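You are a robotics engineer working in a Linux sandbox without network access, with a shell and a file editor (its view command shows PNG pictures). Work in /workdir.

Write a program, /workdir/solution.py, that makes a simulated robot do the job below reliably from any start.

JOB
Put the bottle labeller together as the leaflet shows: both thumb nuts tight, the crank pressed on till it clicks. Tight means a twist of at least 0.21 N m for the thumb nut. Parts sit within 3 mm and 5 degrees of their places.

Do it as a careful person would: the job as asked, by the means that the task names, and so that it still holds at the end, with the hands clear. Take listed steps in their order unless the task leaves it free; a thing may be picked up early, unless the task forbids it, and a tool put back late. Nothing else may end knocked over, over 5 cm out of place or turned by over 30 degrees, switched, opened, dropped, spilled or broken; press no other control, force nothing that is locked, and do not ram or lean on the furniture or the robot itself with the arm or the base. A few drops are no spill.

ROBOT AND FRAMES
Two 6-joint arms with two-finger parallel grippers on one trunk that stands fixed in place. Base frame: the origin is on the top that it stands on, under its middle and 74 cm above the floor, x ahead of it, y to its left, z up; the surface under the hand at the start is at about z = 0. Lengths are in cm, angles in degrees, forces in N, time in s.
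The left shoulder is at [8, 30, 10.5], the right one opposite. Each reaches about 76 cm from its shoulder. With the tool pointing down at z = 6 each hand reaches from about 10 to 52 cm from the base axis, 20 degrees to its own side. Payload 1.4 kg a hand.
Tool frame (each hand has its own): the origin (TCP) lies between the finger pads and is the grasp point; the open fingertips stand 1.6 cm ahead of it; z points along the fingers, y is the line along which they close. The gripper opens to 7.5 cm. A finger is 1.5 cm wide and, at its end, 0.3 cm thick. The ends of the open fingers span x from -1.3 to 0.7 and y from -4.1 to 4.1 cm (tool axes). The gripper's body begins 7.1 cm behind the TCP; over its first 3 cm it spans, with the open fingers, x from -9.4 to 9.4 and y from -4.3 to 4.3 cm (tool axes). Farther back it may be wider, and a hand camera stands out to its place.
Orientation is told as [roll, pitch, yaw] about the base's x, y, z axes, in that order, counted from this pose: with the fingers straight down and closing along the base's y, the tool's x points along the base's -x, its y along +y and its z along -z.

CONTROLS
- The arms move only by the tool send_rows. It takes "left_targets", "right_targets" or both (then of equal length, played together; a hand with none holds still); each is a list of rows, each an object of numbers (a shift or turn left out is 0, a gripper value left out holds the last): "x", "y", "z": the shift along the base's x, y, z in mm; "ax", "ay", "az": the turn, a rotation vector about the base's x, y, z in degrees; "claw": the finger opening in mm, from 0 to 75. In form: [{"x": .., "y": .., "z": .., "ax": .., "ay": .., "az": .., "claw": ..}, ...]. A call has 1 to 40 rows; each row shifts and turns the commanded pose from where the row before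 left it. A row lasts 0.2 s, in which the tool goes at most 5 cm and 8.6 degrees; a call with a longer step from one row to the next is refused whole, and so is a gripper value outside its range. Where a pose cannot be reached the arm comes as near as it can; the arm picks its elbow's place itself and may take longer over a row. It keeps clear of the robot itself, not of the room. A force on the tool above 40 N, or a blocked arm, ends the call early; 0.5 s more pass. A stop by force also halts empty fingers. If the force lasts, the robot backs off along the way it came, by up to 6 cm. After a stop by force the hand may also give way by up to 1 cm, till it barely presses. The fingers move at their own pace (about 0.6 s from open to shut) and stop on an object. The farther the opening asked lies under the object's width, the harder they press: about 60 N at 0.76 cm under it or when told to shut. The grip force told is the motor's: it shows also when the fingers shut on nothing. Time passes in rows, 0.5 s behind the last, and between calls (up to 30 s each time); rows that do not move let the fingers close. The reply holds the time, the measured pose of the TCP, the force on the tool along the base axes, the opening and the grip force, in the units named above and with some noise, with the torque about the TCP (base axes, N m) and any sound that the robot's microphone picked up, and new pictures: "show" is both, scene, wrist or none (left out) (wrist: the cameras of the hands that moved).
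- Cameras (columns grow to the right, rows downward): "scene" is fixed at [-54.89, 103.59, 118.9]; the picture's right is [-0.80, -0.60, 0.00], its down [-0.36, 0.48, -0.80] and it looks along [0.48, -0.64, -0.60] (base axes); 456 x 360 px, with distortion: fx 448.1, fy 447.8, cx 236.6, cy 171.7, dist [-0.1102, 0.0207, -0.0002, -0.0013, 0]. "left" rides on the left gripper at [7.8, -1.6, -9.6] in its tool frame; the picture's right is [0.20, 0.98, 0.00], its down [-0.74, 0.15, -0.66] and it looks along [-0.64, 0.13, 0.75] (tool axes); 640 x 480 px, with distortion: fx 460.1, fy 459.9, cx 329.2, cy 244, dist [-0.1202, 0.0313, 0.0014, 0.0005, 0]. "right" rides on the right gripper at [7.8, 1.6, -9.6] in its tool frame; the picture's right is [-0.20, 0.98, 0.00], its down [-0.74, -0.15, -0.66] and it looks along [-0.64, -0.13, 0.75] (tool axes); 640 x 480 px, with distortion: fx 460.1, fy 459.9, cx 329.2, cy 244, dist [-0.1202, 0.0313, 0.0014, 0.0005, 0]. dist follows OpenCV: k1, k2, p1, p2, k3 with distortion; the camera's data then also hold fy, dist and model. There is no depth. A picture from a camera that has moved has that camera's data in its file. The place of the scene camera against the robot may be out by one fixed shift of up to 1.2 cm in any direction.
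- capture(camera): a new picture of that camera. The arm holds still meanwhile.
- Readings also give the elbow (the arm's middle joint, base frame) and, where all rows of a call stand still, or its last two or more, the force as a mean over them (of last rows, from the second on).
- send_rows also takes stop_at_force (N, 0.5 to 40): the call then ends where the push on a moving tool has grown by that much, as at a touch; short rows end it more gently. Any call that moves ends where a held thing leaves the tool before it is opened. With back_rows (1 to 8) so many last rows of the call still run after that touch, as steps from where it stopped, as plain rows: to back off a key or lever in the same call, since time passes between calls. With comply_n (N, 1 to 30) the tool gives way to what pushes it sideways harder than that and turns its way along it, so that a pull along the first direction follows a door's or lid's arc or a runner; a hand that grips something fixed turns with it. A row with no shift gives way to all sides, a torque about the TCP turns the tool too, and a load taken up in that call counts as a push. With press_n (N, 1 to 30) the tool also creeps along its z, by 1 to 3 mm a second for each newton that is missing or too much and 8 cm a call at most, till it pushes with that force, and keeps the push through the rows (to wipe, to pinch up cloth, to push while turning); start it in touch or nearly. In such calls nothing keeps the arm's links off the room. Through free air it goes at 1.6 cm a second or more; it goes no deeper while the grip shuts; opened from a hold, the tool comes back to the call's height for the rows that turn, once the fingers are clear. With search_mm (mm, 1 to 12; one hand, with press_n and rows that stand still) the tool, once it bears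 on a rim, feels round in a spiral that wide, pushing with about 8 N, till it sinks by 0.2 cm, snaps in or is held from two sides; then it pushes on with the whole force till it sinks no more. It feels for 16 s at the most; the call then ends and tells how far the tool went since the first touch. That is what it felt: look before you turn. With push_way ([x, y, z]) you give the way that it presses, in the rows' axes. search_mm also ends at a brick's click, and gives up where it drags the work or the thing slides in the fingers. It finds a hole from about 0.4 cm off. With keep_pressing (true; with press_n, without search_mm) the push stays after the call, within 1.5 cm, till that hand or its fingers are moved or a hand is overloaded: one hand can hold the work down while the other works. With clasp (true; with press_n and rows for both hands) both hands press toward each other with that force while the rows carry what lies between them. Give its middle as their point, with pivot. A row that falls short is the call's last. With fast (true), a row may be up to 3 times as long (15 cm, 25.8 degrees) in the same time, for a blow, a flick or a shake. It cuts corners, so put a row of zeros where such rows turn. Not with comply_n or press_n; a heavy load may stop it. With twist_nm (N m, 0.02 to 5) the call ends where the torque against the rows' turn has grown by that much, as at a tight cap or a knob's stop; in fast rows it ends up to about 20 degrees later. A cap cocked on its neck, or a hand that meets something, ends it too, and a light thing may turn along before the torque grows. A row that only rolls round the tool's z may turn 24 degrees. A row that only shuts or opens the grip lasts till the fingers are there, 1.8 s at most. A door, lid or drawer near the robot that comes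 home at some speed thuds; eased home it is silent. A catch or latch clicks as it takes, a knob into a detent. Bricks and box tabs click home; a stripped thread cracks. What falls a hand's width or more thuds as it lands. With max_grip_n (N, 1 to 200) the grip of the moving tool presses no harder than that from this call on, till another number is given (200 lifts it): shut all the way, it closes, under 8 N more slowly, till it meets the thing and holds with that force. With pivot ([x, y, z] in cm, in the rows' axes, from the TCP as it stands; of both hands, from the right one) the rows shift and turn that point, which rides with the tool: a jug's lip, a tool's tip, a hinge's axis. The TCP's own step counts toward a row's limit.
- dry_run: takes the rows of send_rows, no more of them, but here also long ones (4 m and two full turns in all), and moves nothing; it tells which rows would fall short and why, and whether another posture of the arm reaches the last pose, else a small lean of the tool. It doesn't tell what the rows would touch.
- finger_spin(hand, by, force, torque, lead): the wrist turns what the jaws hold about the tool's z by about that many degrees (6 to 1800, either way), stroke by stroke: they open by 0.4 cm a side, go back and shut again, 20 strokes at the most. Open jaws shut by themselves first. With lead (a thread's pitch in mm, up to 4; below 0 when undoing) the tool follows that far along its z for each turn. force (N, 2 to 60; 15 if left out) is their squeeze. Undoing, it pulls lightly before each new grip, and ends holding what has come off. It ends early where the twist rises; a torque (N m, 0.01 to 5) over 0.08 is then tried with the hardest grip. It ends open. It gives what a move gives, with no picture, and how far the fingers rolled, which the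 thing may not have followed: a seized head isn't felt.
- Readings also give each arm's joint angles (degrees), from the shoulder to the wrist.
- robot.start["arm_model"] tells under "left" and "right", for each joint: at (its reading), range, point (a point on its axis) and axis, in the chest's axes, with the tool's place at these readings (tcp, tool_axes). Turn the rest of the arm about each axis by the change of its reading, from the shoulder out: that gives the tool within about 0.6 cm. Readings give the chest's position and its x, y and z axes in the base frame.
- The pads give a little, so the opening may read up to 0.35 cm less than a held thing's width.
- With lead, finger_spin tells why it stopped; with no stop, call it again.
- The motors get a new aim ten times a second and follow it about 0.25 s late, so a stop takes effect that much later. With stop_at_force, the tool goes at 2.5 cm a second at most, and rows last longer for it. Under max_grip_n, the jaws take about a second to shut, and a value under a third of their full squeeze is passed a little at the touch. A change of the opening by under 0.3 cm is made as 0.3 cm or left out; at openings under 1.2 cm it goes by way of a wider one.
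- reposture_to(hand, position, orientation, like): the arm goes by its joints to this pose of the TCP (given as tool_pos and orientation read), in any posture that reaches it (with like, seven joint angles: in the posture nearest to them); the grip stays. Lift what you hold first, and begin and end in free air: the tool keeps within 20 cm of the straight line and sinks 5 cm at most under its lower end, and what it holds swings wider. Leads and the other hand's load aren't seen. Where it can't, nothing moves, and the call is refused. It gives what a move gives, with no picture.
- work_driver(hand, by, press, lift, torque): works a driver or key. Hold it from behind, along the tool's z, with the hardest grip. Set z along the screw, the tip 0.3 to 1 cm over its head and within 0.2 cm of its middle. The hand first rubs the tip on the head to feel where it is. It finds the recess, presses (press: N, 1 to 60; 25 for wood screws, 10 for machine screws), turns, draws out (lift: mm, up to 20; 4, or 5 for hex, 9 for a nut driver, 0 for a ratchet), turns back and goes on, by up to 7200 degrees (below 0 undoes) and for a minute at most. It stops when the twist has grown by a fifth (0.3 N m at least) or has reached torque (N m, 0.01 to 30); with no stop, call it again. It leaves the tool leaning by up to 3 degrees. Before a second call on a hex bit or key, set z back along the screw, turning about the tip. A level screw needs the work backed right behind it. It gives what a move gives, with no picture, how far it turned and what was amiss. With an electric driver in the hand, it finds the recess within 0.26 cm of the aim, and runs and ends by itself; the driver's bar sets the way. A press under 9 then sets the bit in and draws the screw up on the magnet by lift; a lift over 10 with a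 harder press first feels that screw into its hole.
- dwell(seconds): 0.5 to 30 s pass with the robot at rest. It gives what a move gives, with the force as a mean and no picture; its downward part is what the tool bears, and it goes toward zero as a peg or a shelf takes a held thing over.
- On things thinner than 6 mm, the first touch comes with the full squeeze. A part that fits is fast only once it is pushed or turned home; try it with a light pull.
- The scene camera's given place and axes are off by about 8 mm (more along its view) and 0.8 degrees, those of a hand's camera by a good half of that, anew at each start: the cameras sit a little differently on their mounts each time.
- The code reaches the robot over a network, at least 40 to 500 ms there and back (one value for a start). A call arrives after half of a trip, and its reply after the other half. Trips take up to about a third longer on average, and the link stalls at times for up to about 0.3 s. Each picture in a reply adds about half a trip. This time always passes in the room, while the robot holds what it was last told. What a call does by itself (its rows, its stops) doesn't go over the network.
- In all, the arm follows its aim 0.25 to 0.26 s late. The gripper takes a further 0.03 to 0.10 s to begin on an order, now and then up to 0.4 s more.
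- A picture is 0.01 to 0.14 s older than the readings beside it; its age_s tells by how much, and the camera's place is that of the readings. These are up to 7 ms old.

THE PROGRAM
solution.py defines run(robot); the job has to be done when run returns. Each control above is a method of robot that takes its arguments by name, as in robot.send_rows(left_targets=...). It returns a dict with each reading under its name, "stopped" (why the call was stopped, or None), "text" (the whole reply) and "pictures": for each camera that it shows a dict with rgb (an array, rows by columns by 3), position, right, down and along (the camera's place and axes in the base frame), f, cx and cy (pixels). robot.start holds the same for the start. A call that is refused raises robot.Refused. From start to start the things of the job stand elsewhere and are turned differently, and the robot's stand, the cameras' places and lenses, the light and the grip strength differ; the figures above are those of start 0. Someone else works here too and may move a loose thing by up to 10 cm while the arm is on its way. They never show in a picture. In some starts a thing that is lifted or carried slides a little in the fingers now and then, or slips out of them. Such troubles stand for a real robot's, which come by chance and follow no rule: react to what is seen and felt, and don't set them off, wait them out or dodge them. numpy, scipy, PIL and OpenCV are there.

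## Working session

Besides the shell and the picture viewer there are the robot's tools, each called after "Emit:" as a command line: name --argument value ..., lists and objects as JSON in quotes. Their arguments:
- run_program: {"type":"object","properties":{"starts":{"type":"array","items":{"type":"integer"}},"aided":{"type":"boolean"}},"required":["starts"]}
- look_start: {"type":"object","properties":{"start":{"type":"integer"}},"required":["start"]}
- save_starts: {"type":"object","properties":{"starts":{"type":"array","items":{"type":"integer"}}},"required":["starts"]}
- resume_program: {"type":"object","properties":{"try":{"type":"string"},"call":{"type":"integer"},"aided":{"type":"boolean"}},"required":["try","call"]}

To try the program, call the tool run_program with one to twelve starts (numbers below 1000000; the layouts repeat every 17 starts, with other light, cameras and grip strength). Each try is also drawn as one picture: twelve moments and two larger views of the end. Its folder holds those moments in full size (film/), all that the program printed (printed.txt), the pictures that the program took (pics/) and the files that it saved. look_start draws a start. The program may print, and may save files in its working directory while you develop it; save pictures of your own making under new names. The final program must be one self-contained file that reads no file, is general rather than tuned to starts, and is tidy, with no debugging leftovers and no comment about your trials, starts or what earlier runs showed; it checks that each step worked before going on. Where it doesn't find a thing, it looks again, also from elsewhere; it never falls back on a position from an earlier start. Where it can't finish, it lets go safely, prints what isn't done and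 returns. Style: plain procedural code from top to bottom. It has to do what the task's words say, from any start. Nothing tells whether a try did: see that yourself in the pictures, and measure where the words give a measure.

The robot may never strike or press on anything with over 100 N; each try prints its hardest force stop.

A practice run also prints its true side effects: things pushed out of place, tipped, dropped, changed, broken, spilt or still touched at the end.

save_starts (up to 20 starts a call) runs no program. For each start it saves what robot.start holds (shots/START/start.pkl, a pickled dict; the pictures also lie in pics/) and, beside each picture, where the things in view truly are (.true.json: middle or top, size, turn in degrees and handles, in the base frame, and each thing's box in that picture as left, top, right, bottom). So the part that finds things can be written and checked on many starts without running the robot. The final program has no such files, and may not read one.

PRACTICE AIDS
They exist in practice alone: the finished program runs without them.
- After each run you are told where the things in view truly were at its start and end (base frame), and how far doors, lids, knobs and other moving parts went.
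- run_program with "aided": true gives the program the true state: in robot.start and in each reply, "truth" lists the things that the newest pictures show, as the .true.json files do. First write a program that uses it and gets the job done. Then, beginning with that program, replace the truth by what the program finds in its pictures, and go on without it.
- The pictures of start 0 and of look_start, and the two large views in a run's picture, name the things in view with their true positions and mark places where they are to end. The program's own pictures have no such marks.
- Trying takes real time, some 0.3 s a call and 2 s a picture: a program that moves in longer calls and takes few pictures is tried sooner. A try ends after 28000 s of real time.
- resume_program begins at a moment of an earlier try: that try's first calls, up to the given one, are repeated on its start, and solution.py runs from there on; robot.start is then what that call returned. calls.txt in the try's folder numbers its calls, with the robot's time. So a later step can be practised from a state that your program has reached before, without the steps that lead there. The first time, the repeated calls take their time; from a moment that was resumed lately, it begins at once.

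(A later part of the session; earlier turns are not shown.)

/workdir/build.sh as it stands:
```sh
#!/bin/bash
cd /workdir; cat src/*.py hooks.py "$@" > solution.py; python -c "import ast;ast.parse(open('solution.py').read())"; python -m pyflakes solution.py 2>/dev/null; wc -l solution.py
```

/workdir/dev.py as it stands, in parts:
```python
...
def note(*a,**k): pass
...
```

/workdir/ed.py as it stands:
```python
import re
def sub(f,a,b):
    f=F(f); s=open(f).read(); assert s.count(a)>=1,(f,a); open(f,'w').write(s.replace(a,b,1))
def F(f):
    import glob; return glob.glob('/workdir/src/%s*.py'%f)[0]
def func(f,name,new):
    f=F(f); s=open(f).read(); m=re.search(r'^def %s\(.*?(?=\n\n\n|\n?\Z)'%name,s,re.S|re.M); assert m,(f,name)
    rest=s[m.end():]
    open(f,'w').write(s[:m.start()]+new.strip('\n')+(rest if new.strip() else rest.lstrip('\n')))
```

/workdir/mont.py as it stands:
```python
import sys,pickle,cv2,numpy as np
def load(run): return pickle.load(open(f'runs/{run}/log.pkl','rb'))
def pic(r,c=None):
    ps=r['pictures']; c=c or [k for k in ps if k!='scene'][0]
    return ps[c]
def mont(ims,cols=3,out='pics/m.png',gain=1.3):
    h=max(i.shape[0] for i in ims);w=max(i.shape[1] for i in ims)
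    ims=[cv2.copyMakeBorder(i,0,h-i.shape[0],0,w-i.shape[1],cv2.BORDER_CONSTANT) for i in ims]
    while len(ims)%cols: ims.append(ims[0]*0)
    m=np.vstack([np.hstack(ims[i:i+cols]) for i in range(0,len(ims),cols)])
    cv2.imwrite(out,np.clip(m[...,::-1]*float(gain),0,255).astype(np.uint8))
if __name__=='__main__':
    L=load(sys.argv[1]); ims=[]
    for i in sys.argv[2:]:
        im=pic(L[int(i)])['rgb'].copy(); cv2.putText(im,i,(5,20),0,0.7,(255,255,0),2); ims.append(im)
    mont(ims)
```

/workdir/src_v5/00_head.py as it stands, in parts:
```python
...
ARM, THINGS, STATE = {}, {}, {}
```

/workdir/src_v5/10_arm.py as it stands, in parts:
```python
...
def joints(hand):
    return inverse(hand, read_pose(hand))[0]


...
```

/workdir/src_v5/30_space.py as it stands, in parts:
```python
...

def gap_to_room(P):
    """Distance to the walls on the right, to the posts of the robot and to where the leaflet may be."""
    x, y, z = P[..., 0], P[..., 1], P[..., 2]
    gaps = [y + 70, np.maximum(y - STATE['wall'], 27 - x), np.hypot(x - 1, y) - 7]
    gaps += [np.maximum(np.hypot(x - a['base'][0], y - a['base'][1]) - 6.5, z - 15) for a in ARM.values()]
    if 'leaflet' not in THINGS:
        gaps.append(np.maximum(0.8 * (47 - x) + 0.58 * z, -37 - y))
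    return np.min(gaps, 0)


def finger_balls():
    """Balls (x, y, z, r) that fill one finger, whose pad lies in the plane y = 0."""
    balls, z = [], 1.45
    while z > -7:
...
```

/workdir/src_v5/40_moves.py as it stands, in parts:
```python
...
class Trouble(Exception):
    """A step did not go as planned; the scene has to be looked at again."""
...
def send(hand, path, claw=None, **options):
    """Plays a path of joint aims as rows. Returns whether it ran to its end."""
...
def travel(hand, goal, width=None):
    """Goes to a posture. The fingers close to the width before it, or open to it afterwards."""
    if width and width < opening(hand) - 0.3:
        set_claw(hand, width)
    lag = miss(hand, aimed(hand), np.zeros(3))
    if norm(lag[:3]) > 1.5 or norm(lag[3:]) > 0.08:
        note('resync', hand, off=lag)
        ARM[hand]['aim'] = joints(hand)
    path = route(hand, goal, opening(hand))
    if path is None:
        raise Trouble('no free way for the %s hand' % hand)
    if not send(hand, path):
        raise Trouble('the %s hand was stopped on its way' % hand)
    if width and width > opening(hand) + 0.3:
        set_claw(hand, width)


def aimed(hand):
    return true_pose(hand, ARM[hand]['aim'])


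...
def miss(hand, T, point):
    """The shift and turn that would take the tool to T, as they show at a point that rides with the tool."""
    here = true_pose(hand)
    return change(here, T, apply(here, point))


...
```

```bash
cd /workdir && cat src/85_handling.py hooks.py
```

```text
# ---------------------------------------------------------------- handling parts

HOPS = ((0, 0), (-1, 0), (1, 0), (0, 1), (0, -1), (-2, 0), (2, 0))


def score_in(name, T, view):
    mark_known([view], name)
    _, share, count, _ = fit(name, T, [view], (3, 2), [0.03] * 3 + [0.003] * 3, 1.5)
    return share * agreement(name, T, [view]) if count > 15 else None


def grips_width(hand, width):
    return -min(0.7, 0.8 * width) < opening(hand) - width < 0.4


def is_holding(hand):
    return bool(ARM[hand]['load']) and grips_width(hand, ARM[hand]['load']['grip']['width'])


def held_pose(hand):
    return true_pose(hand) @ ARM[hand]['load']['pose']


def shut(hand, force):
    send(hand, [ARM[hand]['aim']] * 5, claw=0, max_grip_n=force)


def release(hand, width):
    send(hand, [ARM[hand]['aim']] * 3, claw=width, max_grip_n=200)


def approach(name, hand, tool, width):
    """Brings the hand near its pose at a part and takes a last look. Returns that pose, put right."""
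    on_part, way = inv(THINGS[name]) @ tool, way_out(tool)
    make_room(hand)
    travel(hand, solve(hand, shift(*3.5 * way) @ tool)[0], width)
    home_in(hand, tool, way, (3.0, 2.6))
    view = look(hand)
    T = fit(name, THINGS[name], [view], (20, 14, 9, 6, 4, 3, 2), [0.5, 0.5, 0.04, 0.01, 0.01, 0.01], 0.01,
            view['T'][:3, :3])[0]
    score = score_in(name, T, view)
    note('approach', name, score=score, moved=change(THINGS[name], T, centre(name)), view=view, items=[(name, T)])
    if score is not None and score < 0.25:
        raise Trouble('the %s is no longer where it was' % name)
    THINGS[name] = levelled(name, T)
    return THINGS[name] @ on_part


def grip_part(name, grasp):
    """Closes the fingers on a part where it is."""
    hand, grip = grasp['hand'], grasp['grip']
    tool = approach(name, hand, grasp['tool'], grip['open'])
    home_in(hand, tool, way_out(tool), (2.1, 1.6, 1.0, 0.4, 0.1, 0))
    shut(hand, handling(name)['force'])
    off = (inv(true_pose(hand)) @ tool)[:3, 3] * (1, 0, 1)
    note('closed', name, width=opening(hand), off=off, force=STATE['reply'][hand + '_finger_force'])
    if not grips_width(hand, grip['width']):
        raise Trouble('the fingers missed the %s' % name)
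    ARM[hand]['load'] = dict(name=name, grip=grip, pose=shift(*off) @ inv(grip['pose']))
    STATE['last seen'][name] = centre(name)
    del THINGS[name]


def see_load(hand, view):
    """Finds how the part sits in the fingers, where it may have slid or turned."""
    load, tool = ARM[hand]['load'], view['tool']
    if not is_holding(hand):
        raise Trouble('the %s has slipped out of the fingers' % load['name'])
    sink = unit(tool[2, :3] * (-1, 0, -1))
    slips = [np.zeros(6)] + [np.r_[far * sink, 0, 0, 0] for far in (-0.5, 0.5, 1.0)] \
        + [np.r_[0, 0, 0, 0, angle, 0] for angle in (-0.3, -0.15, 0.15, 0.3)]
    fits = [fit(load['name'], tool @ nudged(load['pose'], slip, np.array([0, 0, 0.8])), [view], (14, 9, 6, 4, 3, 2),
                [0.1, 0.05, 0.1, 0.01, 0.03, 0.01], 0.01, tool[:3, :3]) for slip in slips]
    T, share, count, _ = fits[np.argmax([found[1] - 0.06 * slip.any() for found, slip in zip(fits, slips)])]
    note('load', load['name'], share=share, count=count, all=np.array([f[1] for f in fits]), moved=change(load['pose'], inv(tool) @ T, load['pose'][:3, 3]), view=view, items=[(load['name'], T)])
    if share > 0.35:
        load['pose'] = inv(tool) @ turned_to_bore(load['name'], T, [view])


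def see_deck(view):
    """The deck's pose as it shows from here."""
    T, share, count = deck_in(view)
    note('deck', 'deck', share=share, count=count, moved=change(THINGS['deck'], T, centre('deck')), view=view, items=[('deck', T)])
    if count > 120 and share < 0.22:
        STATE['deck lost'] = True
        raise Trouble('the deck is no longer where it was')
    return T if share > 0.3 else THINGS['deck']


def sag(hand):
    """How far the aim lies under the tool; this is what makes the tool press."""
    return true_pose(hand)[2, 3] - aimed(hand)[2, 3]


def bearing(hand):
    return STATE['reply'][hand + '_force'][2]


def height_over(hand, T):
    return held_pose(hand)[2, 3] - T[2, 3]


def lower(hand, T, free, top=np.inf):
    """Lowers the held part towards the pose T till it bears on something. Returns how high over T it is then.

    Free is the arm's sag with nothing under the part. The steps grow once the part is below the height top.
    """
    while not (sag(hand) > free + 0.4 and bearing(hand) > 3.5 or sag(hand) > free + 1.3 or height_over(hand, T) < -0.6):
        if height_over(hand, T) < 0.1 and (bearing(hand) > 2 or sag(hand) > free + 0.8):
            break
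        push(hand, 0.6 if bearing(hand) < 2 and 0.6 < height_over(hand, T) < top - 0.3 else 0.3)
        note('lower', '', height=height_over(hand, T), sag=sag(hand) - free, miss=miss(hand, T @ inv(ARM[hand]['load']['pose']), ARM[hand]['load']['pose'][:3, 3]), force=np.array(STATE['reply'][hand + '_force']))
    return height_over(hand, T)


def ease_off(hand):
    """Takes the push off what the hand bears on."""
    for _ in range(7):
        if bearing(hand) > 3:
            push(hand, -min(0.09 * bearing(hand), 1.2))


def wiggle(hand, radius, twist):
    """Rubs the held part round in a circle on what it bears on, and twists it to and fro."""
    start, before, point = aimed(hand), true_pose(hand), ARM[hand]['load']['pose'][:3, 3]
    a = np.linspace(0, 2 * np.pi, max(15, int(110 * twist)))
    moves = np.c_[radius * np.cos(a), radius * np.sin(a), 0 * a, 0 * a, 0 * a, twist * np.sin(2 * a)]
    q, margin = solve(hand, np.array([nudged(start, x, apply(start, point)) for x in moves] + [start]))
    if margin.min() < -1.5 or not send(hand, q):
        raise Trouble('the %s hand was stopped' % hand)
    went = change(before, true_pose(hand), apply(before, point))
    note('wiggle', '', radius=radius, went=went, force=np.array(STATE['reply'][hand + '_force']))
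    if went[2] < -0.15:
        correct(hand, went * (1, 1, 0, 0, 0, 1), point)


def let_go(hand):
    load = ARM[hand]['load']
    ease_off(hand)
    THINGS[load['name']], ARM[hand]['load'] = held_pose(hand), None
    release(hand, load['grip']['open'])
    rise(hand, way_out(aimed(hand)), 3.0)


def set_down(grasp):
    """Sets the held part down on the table."""
    hand, load = grasp['hand'], ARM[grasp['hand']]['load']
    rest = grasp['tool'] @ inv(grasp['grip']['pose'])
    travel(hand, solve(hand, shift(z=2.5) @ grasp['tool'])[0])
    see_load(hand, look(hand))
    home_in(hand, rest @ inv(load['pose']), UP, (1.8, 1.2, 0.6), load['pose'][:3, 3])
    lower(hand, rest, sag(hand))
    let_go(hand)


def bring_over(name, grasp):
    """Brings the held part over its pin. Returns the pose of its seat as it shows, and the line of sight to the pin."""
    hand, entry = grasp['hand'], entry_of(name)
    load = ARM[hand]['load']
    on_deck = inv(THINGS['deck']) @ grasp['tool'] @ inv(grasp['grip']['pose'])
    goal = THINGS['deck'] @ on_deck
    travel(hand, solve(hand, shift(z=entry + HOVER) @ grasp['tool'])[0])
    for heights in ((1.4, 1.2), (1.0, 0.8)):
        home_in(hand, goal @ inv(load['pose']), UP, entry + np.array(heights), load['pose'][:3, 3])
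        view = look(hand)
        see_load(hand, view)
        goal = see_deck(view) @ on_deck
    return goal, apply(seat(name), entry * UP) - view['T'][:3, 3]


def line_up(hand, T):
    """Brings the held part just over the pose T, and exactly in line with it."""
    load = ARM[hand]['load']
    for _ in range(8):
        if height_over(hand, T) < 0.45:
            push(hand, -0.4)
    for height in (0.65, 0.5, 0.35, 0.25, 0.2, 0.15):
        x = miss(hand, T @ inv(load['pose']), load['pose'][:3, 3])
        note('over', '', miss=x)
        if height < 0.3 and norm(x[:2]) < 0.05 or x[2] > -0.1:
            break
        correct(hand, np.r_[0.8 * x[:2], np.clip(x[2] + height, -0.3, -0.05), 0.5 * x[3:]], load['pose'][:3, 3])


def work_down(name, hand, goal, top, enough):
    """Lowers the held part from over the height top, wiggling it where it sticks. Returns its first and last height."""
    line_up(hand, shift(z=top) @ goal)
    free = sag(hand)
    first = height = lower(hand, goal, free, top)
    for count, radius in enumerate((0.25, 0.3, 0.45, 0.6, 0.45)):
        if height < enough or count and height > top - 0.35:
            break
        wiggle(hand, radius, handling(name).get('twist', 0.12) * (1 + 0.25 * count))
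        height = lower(hand, goal, free, top)
    return first, height


def insert(name, grasp):
    """Puts the held part on its pin and lowers it as far as it goes.

    Sight tells least along its own line, so a part that lands on the rim is tried farther along that line
    first: the height at which it landed tells which way.
    """
    hand, entry = grasp['hand'], entry_of(name)
    enough = entry - 0.3 if 'nut' in name or name == 'crank' else 0.25
    for spacing in np.array([1, 1.5, 0.7]) * handling(name).get('hop', 0.18):
        goal, sight_line = bring_over(name, grasp)
        along = unit(sight_line * (1, 1, 0))
        first, height = work_down(name, hand, goal, entry, enough)
        lead = np.clip((first - entry) * (sight_line @ along) / sight_line[2], -0.3, 0.3)
        for ahead, aside in HOPS:
            if height < max(enough, entry - 0.6):
                break
            hop = (lead + spacing * ahead) * along + spacing * aside * np.cross(UP, along)
            note('hop', name, lead=lead, hop=hop, height=height - entry)
            height = work_down(name, hand, shift(*hop) @ goal, max(first, entry), enough)[1]
        if height < enough:
            if 'nut' in name:
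                turn_along(twisted(aimed(hand), 6 * np.arange(1, 8)), twist_nm=0.2)
            return let_go(hand)
        ease_off(hand)
        rise(hand)
    STATE['deck lost'] = True
    raise Trouble('the %s did not go onto its place' % name)


# ---------------------------------------------------------------- nuts and crank

def turn_along(poses, **options):
    """Turns the right hand through these poses. Returns whether the twist stopped it."""
    q, margin = solve('right', poses)
    before = true_pose('right')
    ran = margin.min() > -1.5 and send('right', q, **options)
    note('turn', '', ran=ran, went=change(before, true_pose('right'), before[:3, 3]), moment=np.array(STATE['reply']['right_moment']), force=np.array(STATE['reply']['right_force']), width=opening('right'))
    if not ran and 'torque' not in (STATE['reply']['stopped'] or ''):
        raise Trouble('the right hand was stopped while it turned')
    return not ran


def twisted(T, degrees):
    """The pose turned clockwise about its own upright, for each of the angles."""
    return frame(about(2, -np.radians(degrees)) @ T[:3, :3], T[:3, 3])


def twist():
    return STATE['reply']['right_moment'][2]


def turn_to(stroke, goal):
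    """Turns the open right hand, where it is, to one of the stroke's directions."""
    at = np.argmax([np.trace(tool[:3, :3].T @ aimed('right')[:3, :3]) for tool in stroke])
    way = np.linspace(at, goal, abs(goal - at) + 1).astype(int)
    turn_along(shift(*aimed('right')[:3, 3] - stroke[at, :3, 3]) @ stroke[way])


def tighten(idle):
    """Turns the gripped nut on in small steps. Returns the greatest twist, beyond the idle one, that lasted."""
    twists, most = [0, 0], 0
    while most < TIGHT + 0.16 and len(twists) < 28:
        turn_along(twisted(aimed('right'), np.array([2.0, 2.0, 2.0])))
        twists.append(twist() - idle)
        most = max(most, np.median(twists[-3:]))
    return most


def screw(name):
    """Runs a nut down its thread, stroke by stroke, and tightens it."""
    hand, grip = 'right', handling(name)['grips'][0]
    (stroke, way_in), over = nut_stroke(name), np.clip(off_seat(name, THINGS[name])[1], 0, 0.9)
    tool = approach(name, hand, shift(z=over) @ stroke[way_in], grip['width'] + 1.4)
    stroke = shift(*(tool - stroke[way_in])[:2, 3], 0.1) @ stroke
    home_in(hand, stroke[way_in], UP, over + np.array([2.1, 1.5, 0.9, 0.4, 0.2]))
    idle, seated, turns = [0.08], False, (len(stroke) - 1) / 60
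    for count in range(int(10 / turns)):
        turn_to(stroke, 0)
        home_in(hand, stroke[0], UP, max(over - LEAD * turns * count, 0) + np.array([0.05, 0]))
        shut(hand, 60 if seated else 30)
        if not grips_width(hand, grip['width']):
            raise Trouble('the fingers missed the %s' % name)
        reached = tighten(np.median(idle)) if seated else 0
        if reached > TIGHT + 0.08:
            print('The %s is tight at %.2f N m.' % (name, reached))
            STATE['tight'].add(name)
            break
        if not seated:
            push(hand, 0.15)
        seated = not seated and turn_along(shift(*aimed(hand)[:3, 3] - stroke[0, :3, 3]) @ stroke[1:], twist_nm=0.2)
        if not seated:
            idle.append(twist())
        release(hand, grip['width'] + 1.4)
    release(hand, grip['width'] + 1.4)
    turn_to(stroke, way_in)
    THINGS[name] = seat(name)
    rise(hand, UP, 3.0)


def crank_angle(T, deck):
    return np.degrees(yaw_of(inv(deck) @ T))


def fasten_crank():
    """Takes the crank on its shaft by the hub, turns it to where the leaflet has it and presses it till it clicks."""
    name, hand = 'crank', 'right'
    angle, options = crank_angle(THINGS[name], THINGS['deck']), []
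    level = seat(name) @ frame(about(2, np.radians(angle)), (0, 0, 0.15))
    for grip in grips((0, 0, 1.3), 2.4, (0, -6, 6, -12, 12), (0, 180), pads=PADS[:1]):
        for share in (1, 0.5):
            tools = twisted(level @ grip['pose'], np.linspace(0, share * angle, 12))
            q, margin = solve(hand, frame(t=np.outer((0, 3.5), UP))[:, None] @ tools)
            room = min(margin.min() / 6, clearance(hand, q[0], grip['open'], [name, 'deck', 'winding spool']).min(), 1.5)
            merit = room - grip['cost'] + 2 * share * (room > 0.3 or abs(angle) < 20)
            options.append((merit, share, dict(hand=hand, tool=tools[0], grip=dict(grip, pose=inv(THINGS[name]) @ tools[0]))))
    _, share, grasp = max(options, key=lambda option: option[0])
    note('crank', name, angle=angle, options=np.array([o[0] for o in options]))
    grip_part(name, grasp)
    angle *= share
    for _ in range(3):
        if abs(angle) > 1 and turn_along(twisted(aimed(hand), np.linspace(0, angle, int(abs(angle) / 5) + 2)[1:]), twist_nm=0.4):
            break
        view = look(hand)
        see_load(hand, view)
        angle = crank_angle(held_pose(hand), see_deck(view)) * (share == 1)
    if share == 1:
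        press(hand)
    let_go(hand)


def press(hand):
    """Pushes the held part straight down, harder and harder, till something clicks."""
    free, start = sag(hand), true_pose(hand)
    while not STATE['clicked'] and bearing(hand) < 34 and sag(hand) < free + 6:
        aside = 0.04 * np.array(STATE['reply'][hand + '_force'][:2])
        correct(hand, np.r_[aside, -0.35, 0, 0, 0], np.zeros(3), 0.3)
        off = miss(hand, start, np.zeros(3))
        note('press', '', miss=off, sag=sag(hand) - free, force=np.array(STATE['reply'][hand + '_force']))
        if norm(off[:2]) > 1.2 or off[2] > 2:
            break


# ---------------------------------------------------------------- the job

def is_on_pin(name, T):
    beside, over, lean = off_seat(name, T)
    return beside < 0.5 and over < entry_of(name) - 0.1 and lean < 0.2


def is_done(name):
    beside, over, lean = off_seat(name, THINGS[name])
    note('check', name, beside=beside, over=over, lean=np.degrees(lean))
    if name == 'crank' and not (STATE['clicked'] and abs(crank_angle(THINGS[name], THINGS['deck'])) < 4):
        return False
    return ('nut' not in name or name in STATE['tight']) and beside < 0.3 and abs(over) < 0.27 and lean < np.radians(4.5)


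def mount(name):
    """Takes a part to its seat, by way of the table if it has to be gripped anew, and sees that it sits there."""
    if STATE.pop('deck lost', False):
        find_again('deck')
    hand = side_of(name)
    for _ in range(7):
        locate(name, hand)
        if is_done(name):
            THINGS[name] = seat(name)
            return
        hand = 'right'
        if 'nut' in name and is_on_pin(name, THINGS[name]):
            screw(name)
        elif name == 'crank' and is_on_pin(name, THINGS[name]):
            fasten_crank()
        else:
            source, target, final = plan(name)
            note('plan', name, hand=source['hand'], final=final, costs=np.array([source['cost'], target['cost'], source['grip']['cost']]), tilts=np.degrees(np.arccos(-0.99999 * np.array([source['tool'][2, 2], target['tool'][2, 2]]))), at=centre(name))
            grip_part(name, source)
            rise(source['hand'])
            if final:
                insert(name, target)
                hand = source['hand']
            else:
                set_down(target)
    raise Trouble('the %s does not come to sit in its place' % name)


def put_aside(hand):
    """Sets the held part down on a free spot, upright or else as it hangs."""
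    load, R = ARM[hand]['load'], held_pose(hand)[:3, :3]
    rise(hand)
    for way in (upright(R[:, 2] * np.sign(R[2, 2])) @ R, R):
        grasps = [grasp for spot in free_spots(load['name']) for yaw in np.radians([0, -60, 60])
                  for grasp in rate_grasps(load['name'], resting_at(load['name'], about(2, yaw) @ way, spot))
                  if grasp['hand'] == hand and grasp['grip'] is load['grip'] and np.isfinite(grasp['cost'])]
        if grasps:
            return set_down(min(grasps, key=lambda grasp: grasp['cost']))
    raise Trouble('no place was found to set the %s down' % load['name'])


def free_hand(hand, attempt):
    """Empties a hand and lifts it clear. A part that is on its pin is left there."""
    load = ARM[hand]['load']
    if not is_holding(hand):
        if load:
            STATE['last seen'][load['name']], ARM[hand]['load'] = held_pose(hand)[:3, 3], None
        release(hand, opening(hand) + 1.5)
        rise(hand, way_out(aimed(hand)))
    elif is_on_pin(load['name'], held_pose(hand)):
        let_go(hand)
    elif attempt < 2:
        put_aside(hand)
    else:
        lower(hand, np.eye(4), sag(hand))
        let_go(hand)


def recover():
    for hand in ARM:
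        for attempt in range(4):
            try:
                free_hand(hand, attempt)
                break
            except Trouble as trouble:
                print(trouble)


def managed(step, attempts, *arguments):
    """Tries a step again after each trouble. Returns whether it got done."""
    for _ in range(attempts):
        try:
            step(*arguments)
            return True
        except Trouble as trouble:
            print(trouble)
            STATE['shunned'] += [true_pose(hand) for hand in ARM]
            note('trouble', '', text=str(trouble) + ' | ' + str(STATE['reply']['stopped']))
            recover()
    return False


def run(robot):
    STATE.update({'robot': robot, 'reply': robot.start, 'wall': -58.5, 'unseen height': 9.5, 'sightings': [],
                  'last seen': {}, 'shunned': [], 'tight': set(), 'clicked': False})
    for hand in PARKED:
        set_up_arm(hand, robot.start)
    left = list(SEATS)
    if managed(survey, 2):
        while left and managed(mount, 5, left[0]):
            left.pop(0)
            STATE['shunned'].clear()
    for hand in ARM:
        managed(park, 2, hand)
    print('Not in place: ' + ', '.join(left) if left else 'The labeller is put together.')


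# ---------------------------------------------------------------- DEV
import pickle, time, traceback, copy
_LOG, _PICS, _N = [], [], [0]
def _fmt(k, v):
    if isinstance(v, np.ndarray) and v.shape == (6,): v = v * [10, 10, 10, 57.3, 57.3, 57.3]; return k + '=[' + ' '.join('%.1f' % x for x in v) + ']'
    if isinstance(v, np.ndarray): return k + '=[' + ' '.join('%.2f' % x for x in v.ravel()) + ']'
    if isinstance(v, (float, np.floating)): return '%s=%.2f' % (k, v)
    return '%s=%s' % (k, v)
def note(tag, name, view=None, items=(), **k):
    line = '%4d %6.0f %s %s ' % (_N[0], STATE['reply']['time_s'], tag, name) + ' '.join(_fmt(a, b) for a, b in k.items())
    if view is not None:
        line += ' pic%d' % view['id']; _PICS[view['id']].setdefault('items', []).extend(items)
    open('log.txt', 'a').write(line + '\n')
_make_view = make_view
def make_view(hand, picture):
    v = _make_view(hand, picture); v['id'] = len(_PICS)
    _PICS.append(dict(hand=hand, picture={**picture, 'rgb': cv2.imencode('.jpg', picture['rgb'], [1, 97, cv2.IMWRITE_JPEG_SAMPLING_FACTOR, cv2.IMWRITE_JPEG_SAMPLING_FACTOR_444])[1]}, width=v['width'], call=_N[0],
                      load=v['load'] and dict(name=v['load']['name'], pose=v['load']['pose'].copy()), things=dict(THINGS)))
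    return v
class _Robot:
    def __init__(s, r): s.r = r; s.start = r.start; s.Refused = r.Refused
    def __getattr__(s, n):
        def f(**k):
            if time.time() - _T0[0] > globals().get('_LIMIT', 4500): raise RuntimeError('dev time limit')
            _N[0] += 1; r = getattr(s.r, n)(**k)
            _LOG.append(dict(n=_N[0], control=n, args=k, aim={h: ARM[h]['aim'].copy() for h in ARM}, reply={a: b for a, b in r.items() if a != 'pictures'}))
            extra = {a: b for a, b in r.items() if b is not None and not a.startswith(('left_', 'right_', 'chest', 'left joints', 'right joints')) and a not in ('time_s', 'text', 'pictures', 'truth')}
            if extra and n != 'capture': open('log.txt', 'a').write('%4d ! %s\n' % (_N[0], extra))
            return r
        return f
def _dump(robot):
    pickle.dump(dict(log=_LOG, pics=_PICS, arm={h: {k: v for k, v in a.items() if k != 'view'} for h, a in ARM.items()}, things=THINGS, wall=STATE['wall'], snap=_SNAP), open('dev.pkl', 'wb'))
_SNAP, _RESUME = {}, None
_mount = mount
def _state():
    return pickle.dumps(dict(arm={h: {k: ({a: b for a, b in v.items() if a in ('hand', 'f', 'c', 'width', 'load', 'q', 'inside', 'T', 'tool')} if k == 'view' else v) for k, v in a.items()} for h, a in ARM.items()},
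        things=THINGS, state={k: v for k, v in STATE.items() if k not in ('robot', 'reply', 'sightings')}))
def mount(name):
    if not any(a['load'] for a in ARM.values()): _SNAP[name, _N[0]] = _state()
    note('mount', name, real=time.time() - _T0[0]); _dump(None)
    _mount(name)
_T0 = [0]
def _resumed(robot):
    import zlib, base64
    name, n, blob = _RESUME; S = pickle.loads(zlib.decompress(base64.b64decode(blob))); _N[0] = n
    ARM.update(S['arm']); THINGS.update(S['things']); STATE.update(S['state'], robot=robot, reply=robot.start, shunned=[])
    left = list(SEATS)[list(SEATS).index(name):]
    left = [n for n in left if n not in globals().get('_SKIP', ())][:globals().get('_COUNT', 99)]
    while left and managed(mount, globals().get('_TRIES', 5), left[0]): left.pop(0)
    for hand in ARM: managed(park, 2, hand)
    print('left', left)
_run = run
def run(robot):
    t0 = _T0[0] = time.time()
    try: (_resumed if _RESUME else _run)(_Robot(robot))
    except Exception: print(traceback.format_exc()[-1500:])
    finally: _dump(robot); print('real %.0f s, cpu %.0f s, %d MB, %d calls, %d pics' % (time.time() - t0, time.process_time(), __import__('resource').getrusage(0).ru_maxrss // 1024, _N[0], len(_PICS)))
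```

```bash
cd /workdir && cat t38.py t31.py resume.py lg.sh; ls runs | tail -30; nproc; free -g; cat t53.py | head -60
```

```text
from dev import *
import sys
def at_call(D,n):
    e=D['log'][n-1]; assert e['n']==n
    r=[x['reply'] for x in D['log'][:n] if 'right_tool_pos' in x['reply']][-1]; STATE['reply']=r
    for h in ARM: ARM[h]['aim']=D['log'][min(n,len(D['log'])-1)]['aim'][h]
    p=[p for p in D['pics'] if p['call']<=n][-1]; THINGS.clear(); THINGS.update(p['things']); return r
def parts(hand,q,width,load=None):
    balls=hand_balls(hand,width); P=apply(true_pose(hand,q),balls[:,:3]); _,links,axes=forward(hand,q); out={}
    out['room']=(gap_to_room(P)-balls[:,3]).min()
    for n,T in THINGS.items(): out[n]=(gap_to_shape(shape_of(n),apply(inv(T),P))-balls[:,3]).min()
    out['table']=(P[:,2]-balls[:,3]).min()
    m=np.array([links[3],links[4]-6*axes[4]]); out['motors room']=gap_to_room(m).min()-4.8; out['motors things']=gap_to_things(m).min()-4.8
    return {k:round(float(v),1) for k,v in out.items() if v<4}
if __name__=='__main__':
    D=load_run(sys.argv[1]); hand=sys.argv[2]; print('wall',STATE['wall'])
    for n in map(int,sys.argv[3:]):
        r=at_call(D,n); q=joints(hand); print(n,D['log'][n-1]['control'],'q',np.degrees(q).round(),'aim',np.degrees(ARM[hand]['aim']).round(),'tcp',true_pose(hand)[:3,3].round(1),'z',true_pose(hand)[:3,2].round(2),'F',r[hand+'_force'],parts(hand,q,opening(hand)))
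        print('    links',forward(hand,q)[1][2:5].round(1).tolist(),'cam',(true_pose(hand)@ARM[hand]['mount'])[:3,3].round(1))
from dev import *
import sys
def snap(run,name):
    D=load_run(run); k=[k for k in D['snap'] if k[0]==name or str(k[1])==name][0]; S=pickle.loads(D['snap'][k])
    ARM.update(S['arm']); THINGS.clear(); THINGS.update(S['things']); STATE.update(S['state']); return D
if __name__=='__main__':
  for s in (102,104,107,109,111,115):
    snap('014_start%d'%s,'thumb nut 1'); name='thumb nut 1'
    print(s,'leaflet',centre('leaflet').round(1) if 'leaflet' in THINGS else None,'wall',round(STATE['wall'],1),'missing',[n for n in SEATS if n not in THINGS],len(nut_stroke(name)[0])*6)
    if s==111:
        print({k:centre(k).round(0).tolist() for k in THINGS})
        grip = handling(name)['grips'][0]
        tools = seat(name) @ frame(about(2, -np.radians(np.arange(0, 360, 12)))) @ grip['pose']
        q, margin = solve('right', frame(t=np.outer((0, 1.2, 4), UP))[:, None] @ tools)
        print(margin[:2].min(0).round()); print(clearance('right', q[0], grip['open'], [name, 'deck', 'reel cover', 'bridge bar']))
import sys,pickle,zlib,base64,subprocess
run,name=sys.argv[1:3]; extra=sys.argv[3:]
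S=pickle.load(open(f'/workdir/runs/{run}/dev.pkl','rb'))['snap']
key=[k for k in S if k[0]==name or str(k[1])==name][0]
open('/tmp/res.py','w').write('_RESUME = %r\n'%((key[0],key[1],base64.b64encode(zlib.compress(S[key])).decode()),)+'\n'.join(extra)+'\n')
subprocess.run(['./build.sh','/tmp/res.py']); print('resume at call',key)
#!/bin/bash
grep -v -E "^(left_|right_(elbow|joint|moment|mean|force|finger)|chest|right joints|left joints)" runs/$1/log.txt | cut -c1-200
014_start104
014_start107
014_start109
014_start111
014_start115
015_start115
016_start205
016_start206
016_start207
016_start208
016_start209
016_start210
016_start212
016_start213
016_start214
016_start215
016_start216
016_start218
017_start307
017_start308
017_start309
017_start310
017_start311
017_start312
017_start314
017_start315
017_start316
017_start317
018_start0
018_start1
2
               total        used        free      shared  buff/cache   available
Mem:               3           0           3           0           0           3
Swap:              0           0           0
from dev import *
from scipy.optimize import minimize
load_run('017_start312'); Q,Y,H=pickle.load(open('/tmp/probe.pkl','rb'))
extra=[('right',[-91,1.2,141.8,57.7,-40.9,75.6]),('right',[-84,-35.6,153.7,42.5,-24.2,94.3]),('right',[-100,-21.2,154,49.5,-36,71.5]),('right',[-112,-25.9,149.5,58.9,-37.3,57.4]),('left',[-66,-27.8,150.2,50.5,-10.5,106.4])]
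Q=np.vstack([Q,np.radians([e[1] for e in extra])]); Y=np.r_[Y,[1]*5]; H=np.r_[H,[e[0] for e in extra]]
P=[];A=[]
for q,h in zip(Q,H):
    T,links,axes=forward(h,q); b=hand_balls(h,7.5); p=apply(T,b[:,:3]); P.append(p-ARM[h]['base']*(1,1,0))
    up=links[2]-links[1]; al=np.clip((p-links[1])@up/(up@up),0,1); A.append((norm(p-links[1]-al[:,None]*up,axis=1)-4-b[:,3]).min())
P=np.array(P); r=b[:,3]; A=np.array(A)
col=(np.maximum(np.hypot(P[...,0],P[...,1])-6.5,P[...,2]-15)-r).min(1); g0=np.minimum(col,A)
np.set_printoptions(precision=1)
for i in np.flatnonzero((Y==1)&(g0>1.5)):
    d=np.hypot(P[i,:,0],P[i,:,1])-r; k=(d+1.0*P[i,:,2]).argmin(); print(H[i],np.degrees(Q[i]).round(),'g %.1f'%g0[i],P[i,d.argmin()],P[i,k])
def gap(x):
    d=np.stack([np.abs(P[...,0]-x[3])-x[0],np.abs(P[...,1])-x[1],P[...,2]-x[2]],-1); return (norm(np.maximum(d,0),axis=-1)+np.minimum(d.max(-1),0)-r).min(1)
sel=g0>0.8
f=lambda x:np.logaddexp(0,np.where(Y,2.5,-2.5)*gap(x))[sel].sum()
for x0 in ([6,12,3,0],[8,8,6,0],[4,14,6,0]):
    res=minimize(f,x0,method='Nelder-Mead',options=dict(maxfev=250)); g=gap(res.x); print(res.x,res.fun,'missed',((g>0)&(Y==1)&sel).sum(),'false',((g<0)&(Y==0)&sel).sum(),'of',(sel&(Y==1)).sum(),(sel&(Y==0)).sum(),g[-5:])
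```

View /workdir/start0/pics/000_scene.png

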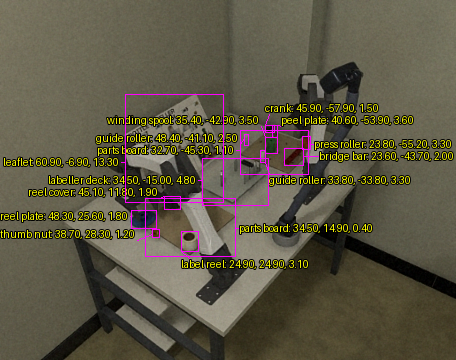

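```bash
cd /workdir && cp -r src src_v6 && cat > /tmp/e1.py <<'EOF'
from ed import *
func('30','gap_to_room','''
def gap_to_room(P):
    """Distance to the walls on the right, to the posts and feet of the robot and to where the leaflet may be."""
    x, y, z = P[..., 0], P[..., 1], P[..., 2]
    gaps = [y + 70, np.maximum(y - STATE['wall'], 27 - x), np.hypot(x - 1, y) - 7]
    for arm in ARM.values():
        ahead, aside = np.abs(x - arm['base'][0]), np.abs(y - arm['base'][1])
        gaps.append(np.maximum(np.hypot(ahead, aside) - 6.5, z - 15))
        gaps.append(np.maximum(np.maximum(ahead - 4, aside - 11.2), z - 6.2))
    if 'leaflet' not in THINGS:
        gaps.append(np.maximum(0.8 * (47 - x) + 0.58 * z, -37 - y))
    return np.min(gaps, 0)
''')
sub('40','''    lag = miss(hand, aimed(hand), np.zeros(3))
    if norm(lag[:3]) > 1.5 or norm(lag[3:]) > 0.08:
        note('resync', hand, off=lag)
        ARM[hand]['aim'] = joints(hand)
''','')
sub('85','''    if margin.min() < -1.5 or not send(hand, q):
        raise Trouble('the %s hand was stopped' % hand)
    went''','''    if not send(hand, q[margin >= min(0, margin[-1])]):
        raise Trouble('the %s hand was stopped' % hand)
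    went''')
EOF
python /tmp/e1.py && ./build.sh && cat dev.py && ./lg.sh 017_start317 | grep -E " (trouble|search|again|hop|resync) |heard| ! " ; python t38.py 017_start317 right 475 528 580 632 1177
```

```text
1984 solution.py
import glob,pickle,cv2,numpy as np
from mont import mont
np.set_printoptions(precision=2,suppress=True,linewidth=200)
for f in sorted(glob.glob('/workdir/src/*.py')): exec(compile(open(f).read(),f,'exec'))
def draw(v,items,s=1,crop=None,gain=1.5):
    im=cv2.resize(np.clip(v['rgb']*float(gain),0,255).astype(np.uint8),None,fx=s,fy=s,interpolation=cv2.INTER_CUBIC); c=None
    for name,T in items:
        u=outline(v,name,T)[1]
        if c is None: c=project(v,apply(T,middle_of(shape_of(name))))*s
        for a in np.rint((u+.5)*s-.5).astype(int): im[max(a[1],0):a[1]+1+(s>2),max(a[0],0):a[0]+1+(s>2)]=(255,0,255)
    if crop: im=cv2.getRectSubPix(im,(crop,crop),(float(round(c[0]))+.5,float(round(c[1]))+.5))
    return im
def explore_views(run):
    L=pickle.load(open(f'/workdir/runs/{run}/log.pkl','rb')); THINGS.clear()
    STATE.update({'reply':L[0],'wall':-59,'unseen height':0})
    for h in('right','left'): set_up_arm(h,L[0])
    V=[]
    for r in L[1:]:
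        STATE['reply']=r['read']; h=r['hand']; v=make_view(h,r['pictures'][h]); v.update(tag=r['tag'],of=r.get('of'),truth=r['truth'])
        if r['tag']=='park': ARM[h]['mount'],s=fit_mount(v); place_view(v); print(h,'mount',s.round(2),change(ARM[h]['told'],ARM[h]['mount'],ARM[h]['told'][:3,3]))
        V.append(v)
    return L,V
def calibrated(run):
    L,V=explore_views(run); A,T=pickle.load(open(f'/workdir/runs/{run}/cal.pkl','rb')); ARM.update(A); THINGS.update(T)
    for v in V: place_view(v)
    return L,V
def note(*a,**k): pass
def load_run(run):
    D=pickle.load(open(f'/workdir/runs/{run}/dev.pkl','rb')); ARM.clear(); ARM.update(D['arm']); THINGS.clear(); THINGS.update(D['things'])
    STATE.update({'wall':D['wall'],'unseen height':0,'sightings':[],'last seen':{},'shunned':[]}); STATE['D']=D
    return D
def view_at(i,restore=True):
    p=STATE['D']['pics'][i]; h=p['hand']; STATE['reply']={h+'_gripper_width':p['width']}; ARM[h]['load']=p['load']
    v=make_view(h,{**p['picture'],'rgb':cv2.imdecode(p['picture']['rgb'],1)}); v['id']=i; v['items']=p.get('items',[]); v['call']=p['call']
    if restore: THINGS.clear(); THINGS.update(p['things'])
    return v
def show(run,ids,cols=3,s=1,crop=None,allthings=False,gain=1.4,plain=False):
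    load_run(run); ims=[]
    for i in ids:
        v=view_at(i); it=list(THINGS.items()) if allthings else v['items']
        if crop and not it: it=[('deck',THINGS['deck'])]
        im=draw(v,[] if plain else it,s,crop,gain) if s>=1 else cv2.resize(draw(v,it,1,None,gain),None,fx=s,fy=s,interpolation=cv2.INTER_AREA)
        cv2.putText(im,str(i),(5,20),0,.7,(255,255,0),2); ims.append(im)
    mont(ims,cols,gain=1)
_make_view0=make_view
def make_view(hand,picture):
    v=_make_view0(hand,picture); f,cx,cy=picture['f'],picture['cx'],picture['cy']
    mx,my=cv2.initUndistortRectifyMap(np.array([[f,0,cx],[0,picture['fy'],cy],[0,0,1]]),np.array(picture['dist']),None,np.array([[f,0,cx+30],[0,f,cy+25],[0,0,1]]),(WIDTH,HEIGHT),cv2.CV_32FC1)
    v['rgb']=cv2.remap(picture['rgb'],mx,my,cv2.INTER_CUBIC,borderMode=cv2.BORDER_REPLICATE); return v
 136    321 search label reel score=0.74 at=[29.09 27.65 0.17]
 376 ! {'stopped': 'stopped in row 16 (right hand): the torque grew by the amount asked; the commanded pose is now the measured one', 'stopped in row 16 (right hand)': 'the torque grew by the amount a
 475   1033 trouble  text=no free way for the right hand | None
 509   1112 search guide roller 2 score=0.70 at=[43.86 -56.34 1.34]
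 528   1148 trouble  text=no free way for the right hand | None
 561   1226 search guide roller 2 score=0.70 at=[48.79 -56.08 1.43]
 580   1268 trouble  text=no free way for the right hand | None
 613   1337 search guide roller 2 score=0.70 at=[48.42 -55.96 1.35]
 615   1342 resync right off=[-30.8 7.0 -0.7 3.1 10.3 -0.1]
 617   1347 resync right off=[32.3 -8.3 4.7 -7.9 -2.5 -7.2]
 632   1379 trouble  text=no free way for the right hand | None
 649   1413 resync right off=[-14.1 2.8 0.4 0.3 5.5 -0.1]
 655   1425 resync right off=[11.8 -3.7 1.0 0.4 -4.7 -1.3]
 666   1453 search guide roller 2 score=0.73 at=[48.38 -57.21 1.40]
 875   1844 again right board share=0.81 moved=[-0.4 -1.6 -0.0 -0.0 0.0 -0.1]
 997 ! {'stopped': 'stopped in row 39 (right hand): the torque grew by the amount asked; the commanded pose is now the measured one', 'stopped in row 39 (right hand)': 'the torque grew by the amount a
1102   2364 again deck share=0.62 moved=[0.3 0.7 0.0 0.0 -0.0 0.0]
1170   2485 search crank score=0.68 at=[45.68 -47.37 1.05]
1177   2510 trouble  text=no free way for the right hand | None
1190   2534 trouble  text=no free way for the right hand | None
1200   2549 resync right off=[-23.3 9.7 -3.0 2.8 5.9 -0.0]
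1203   2562 resync right off=[21.2 -9.6 11.5 0.2 5.9 0.8]
1298 ! {'heard': 'snap'}
wall -62.40492900108119
475 send_rows q [-37.  17. 111.   9. -15. -45.] aim [-37.  16. 110.   9. -15. -44.] tcp [ 44.1 -55.9   3.8] z [ 0.62 -0.14 -0.77] F [0.8, -0.2, -1.3] {'room': 2.8, 'right board': 1.7, 'holders': 1.9, 'press roller': 1.8, 'peel plate': 2.0, 'guide roller 2': 0.3, 'table': 1.9, 'motors room': 2.6}
    links [[13.7, -35.6, 35.8], [32.3, -49.4, 25.8], [36.4, -52.5, 20.4]] cam [ 31.9 -54.7   5.8]
528 send_rows q [-37.  16. 111.   9. -15. -45.] aim [-37.  16. 110.   9. -15. -45.] tcp [ 44.  -55.9   3.7] z [ 0.62 -0.14 -0.77] F [0.3, 0.1, -1.1] {'room': 2.8, 'right board': 1.6, 'holders': 1.8, 'press roller': 1.7, 'peel plate': 2.0, 'guide roller 2': 0.2, 'table': 1.8, 'motors room': 2.5}
    links [[13.6, -35.6, 35.8], [32.1, -49.4, 25.7], [36.2, -52.5, 20.3]] cam [ 31.8 -54.8   5.7]
580 send_rows q [-37.  15. 111.   9. -16. -45.] aim [-37.  14. 111.   9. -16. -45.] tcp [ 43.7 -56.    4.6] z [ 0.63 -0.14 -0.76] F [0.7, 0.8, -1.7] {'room': 2.8, 'right board': 2.2, 'holders': 2.4, 'press roller': 1.6, 'peel plate': 2.5, 'guide roller 2': 0.8, 'table': 2.8, 'motors room': 2.5}
    links [[13.0, -35.3, 36.0], [31.6, -49.4, 26.4], [35.8, -52.5, 21.1]] cam [ 31.5 -54.9   6.4]
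632 send_rows q [-36.  16. 111.   9. -13. -44.] aim [-36.  15. 110.  11. -12. -45.] tcp [ 43.5 -55.9   3.8] z [ 0.6  -0.16 -0.78] F [-1.3, 0.9, -1.8] {'room': 3.0, 'right board': 1.4, 'holders': 1.9, 'press roller': 1.7, 'peel plate': 2.3, 'guide roller 2': 0.3, 'table': 1.9, 'motors room': 2.8}
    links [[13.4, -35.4, 35.9], [32.0, -49.2, 25.9], [36.1, -52.2, 20.5]] cam [ 31.4 -54.5   6. ]
1177 send_rows q [-20.  22.  92.  45.  -9. -81.] aim [-21.  21.  91.  45.  -9. -81.] tcp [ 46.3 -46.9   6.3] z [ 0.29  0.06 -0.95] F [-0.3, 0.1, -0.8] {'crank': 2.1}
    links [[17.0, -34.1, 35.0], [40.3, -42.8, 30.9], [42.9, -43.7, 24.0]] cam [ 38.2 -53.3  13.1]
```

```bash
cd /workdir && ./lg.sh 017_start317 | awk '$1>=455 && $1<=480' ; ./lg.sh 017_start317 | awk '$1>=1160 && $1<=1210'
```

```text
 456    991 follow deck share=0.51 count=678 moved=[-0.2 0.4 0.5 -0.0 0.0 0.2]
 456    991 follow left board share=0.76 count=302 moved=[0.0 -0.3 0.1 0.0 0.0 -0.4]
 456    991 pinned guide roller 1 free=0.62 score=0.60 off=[0.06 0.11 0.00]
 456    991 locate guide roller 1 score=0.60 moved=[-0.6 0.6 -1.8 -0.3 0.7 -0.0] pic83
 456    991 check guide roller 1 beside=0.03 over=0.01 lean=0.08
 456    991 mount guide roller 2 real=783.61
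 462   1011 follow right board share=0.67 count=177 moved=[0.9 -3.2 1.2 -0.0 -0.0 -0.0]
 462   1011 locate guide roller 2 score=0.65 moved=[1.6 -3.1 1.3 -0.0 0.3 -0.2] pic86
 462   1011 check guide roller 2 beside=37.66 over=-2.75 lean=89.20
 462   1011 plan guide roller 2 hand=right final=False costs=[1.23 0.73 2.29] tilts=[41.19 52.00] at=[46.67 -56.32 1.34]
 467   1023 approach guide roller 2 score=0.71 moved=[-0.2 -0.3 -1.1 0.0 -0.0 -0.0] pic89
 474   1031 closed guide roller 2 width=2.08 off=[0.18 0.00 0.07] force=52.90
 475   1033 trouble  text=no free way for the right hand | None
 478   1047 lower  height=6.58 sag=0.68 miss=[-487.7 560.2 -65.8 7.5 89.6 -14.1] force=[1.70 -1.50 0.80]
 479   1048 lower  height=6.17 sag=0.86 miss=[-487.3 560.0 -61.7 7.7 89.7 -14.2] force=[0.50 -0.20 -0.80]
 480   1049 lower  height=5.78 sag=1.03 miss=[-487.6 560.3 -57.8 7.9 90.1 -14.4] force=[2.10 -0.90 0.60]
1170   2485 search crank score=0.68 at=[45.68 -47.37 1.05]
1176   2507 follow right board share=0.71 count=294 moved=[0.9 0.1 0.6 0.0 0.0 0.1]
1176   2507 locate crank score=0.57 moved=[1.9 0.7 2.6 0.3 -0.2 0.4] pic229
1176   2507 check crank beside=22.06 over=-7.88 lean=88.29
1176   2507 plan crank hand=right final=True costs=[1.79 1.00 2.29] tilts=[36.69 52.00] at=[48.01 -45.42 1.18]
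1177   2510 trouble  text=no free way for the right hand | None
1181   2517 mount crank real=1736.85
1189   2531 locate crank score=0.55 moved=[-0.1 0.3 -0.2 -1.1 -0.2 0.4] pic232
1189   2531 check crank beside=22.04 over=-7.92 lean=89.30
1189   2531 plan crank hand=right final=True costs=[1.97 1.00 2.29] tilts=[37.64 52.00] at=[47.99 -45.40 1.16]
1190   2534 trouble  text=no free way for the right hand | None
1194   2540 mount crank real=1748.88
1200   2549 resync right off=[-23.3 9.7 -3.0 2.8 5.9 -0.0]
1202   2558 follow right board share=0.69 count=155 moved=[0.7 -0.1 0.7 -0.0 -0.0 -0.1]
1202   2558 locate crank score=0.52 moved=[0.6 -0.5 -1.0 -1.6 0.1 -0.4] pic235
1202   2558 check crank beside=22.10 over=-8.02 lean=90.85
1202   2558 plan crank hand=right final=False costs=[0.71 0.84 0.31] tilts=[9.68 9.68] at=[48.05 -45.45 1.06]
1203   2562 resync right off=[21.2 -9.6 11.5 0.2 5.9 0.8]
1207   2570 approach crank score=0.52 moved=[-0.7 0.6 -1.1 -0.1 0.3 0.1] pic238
```

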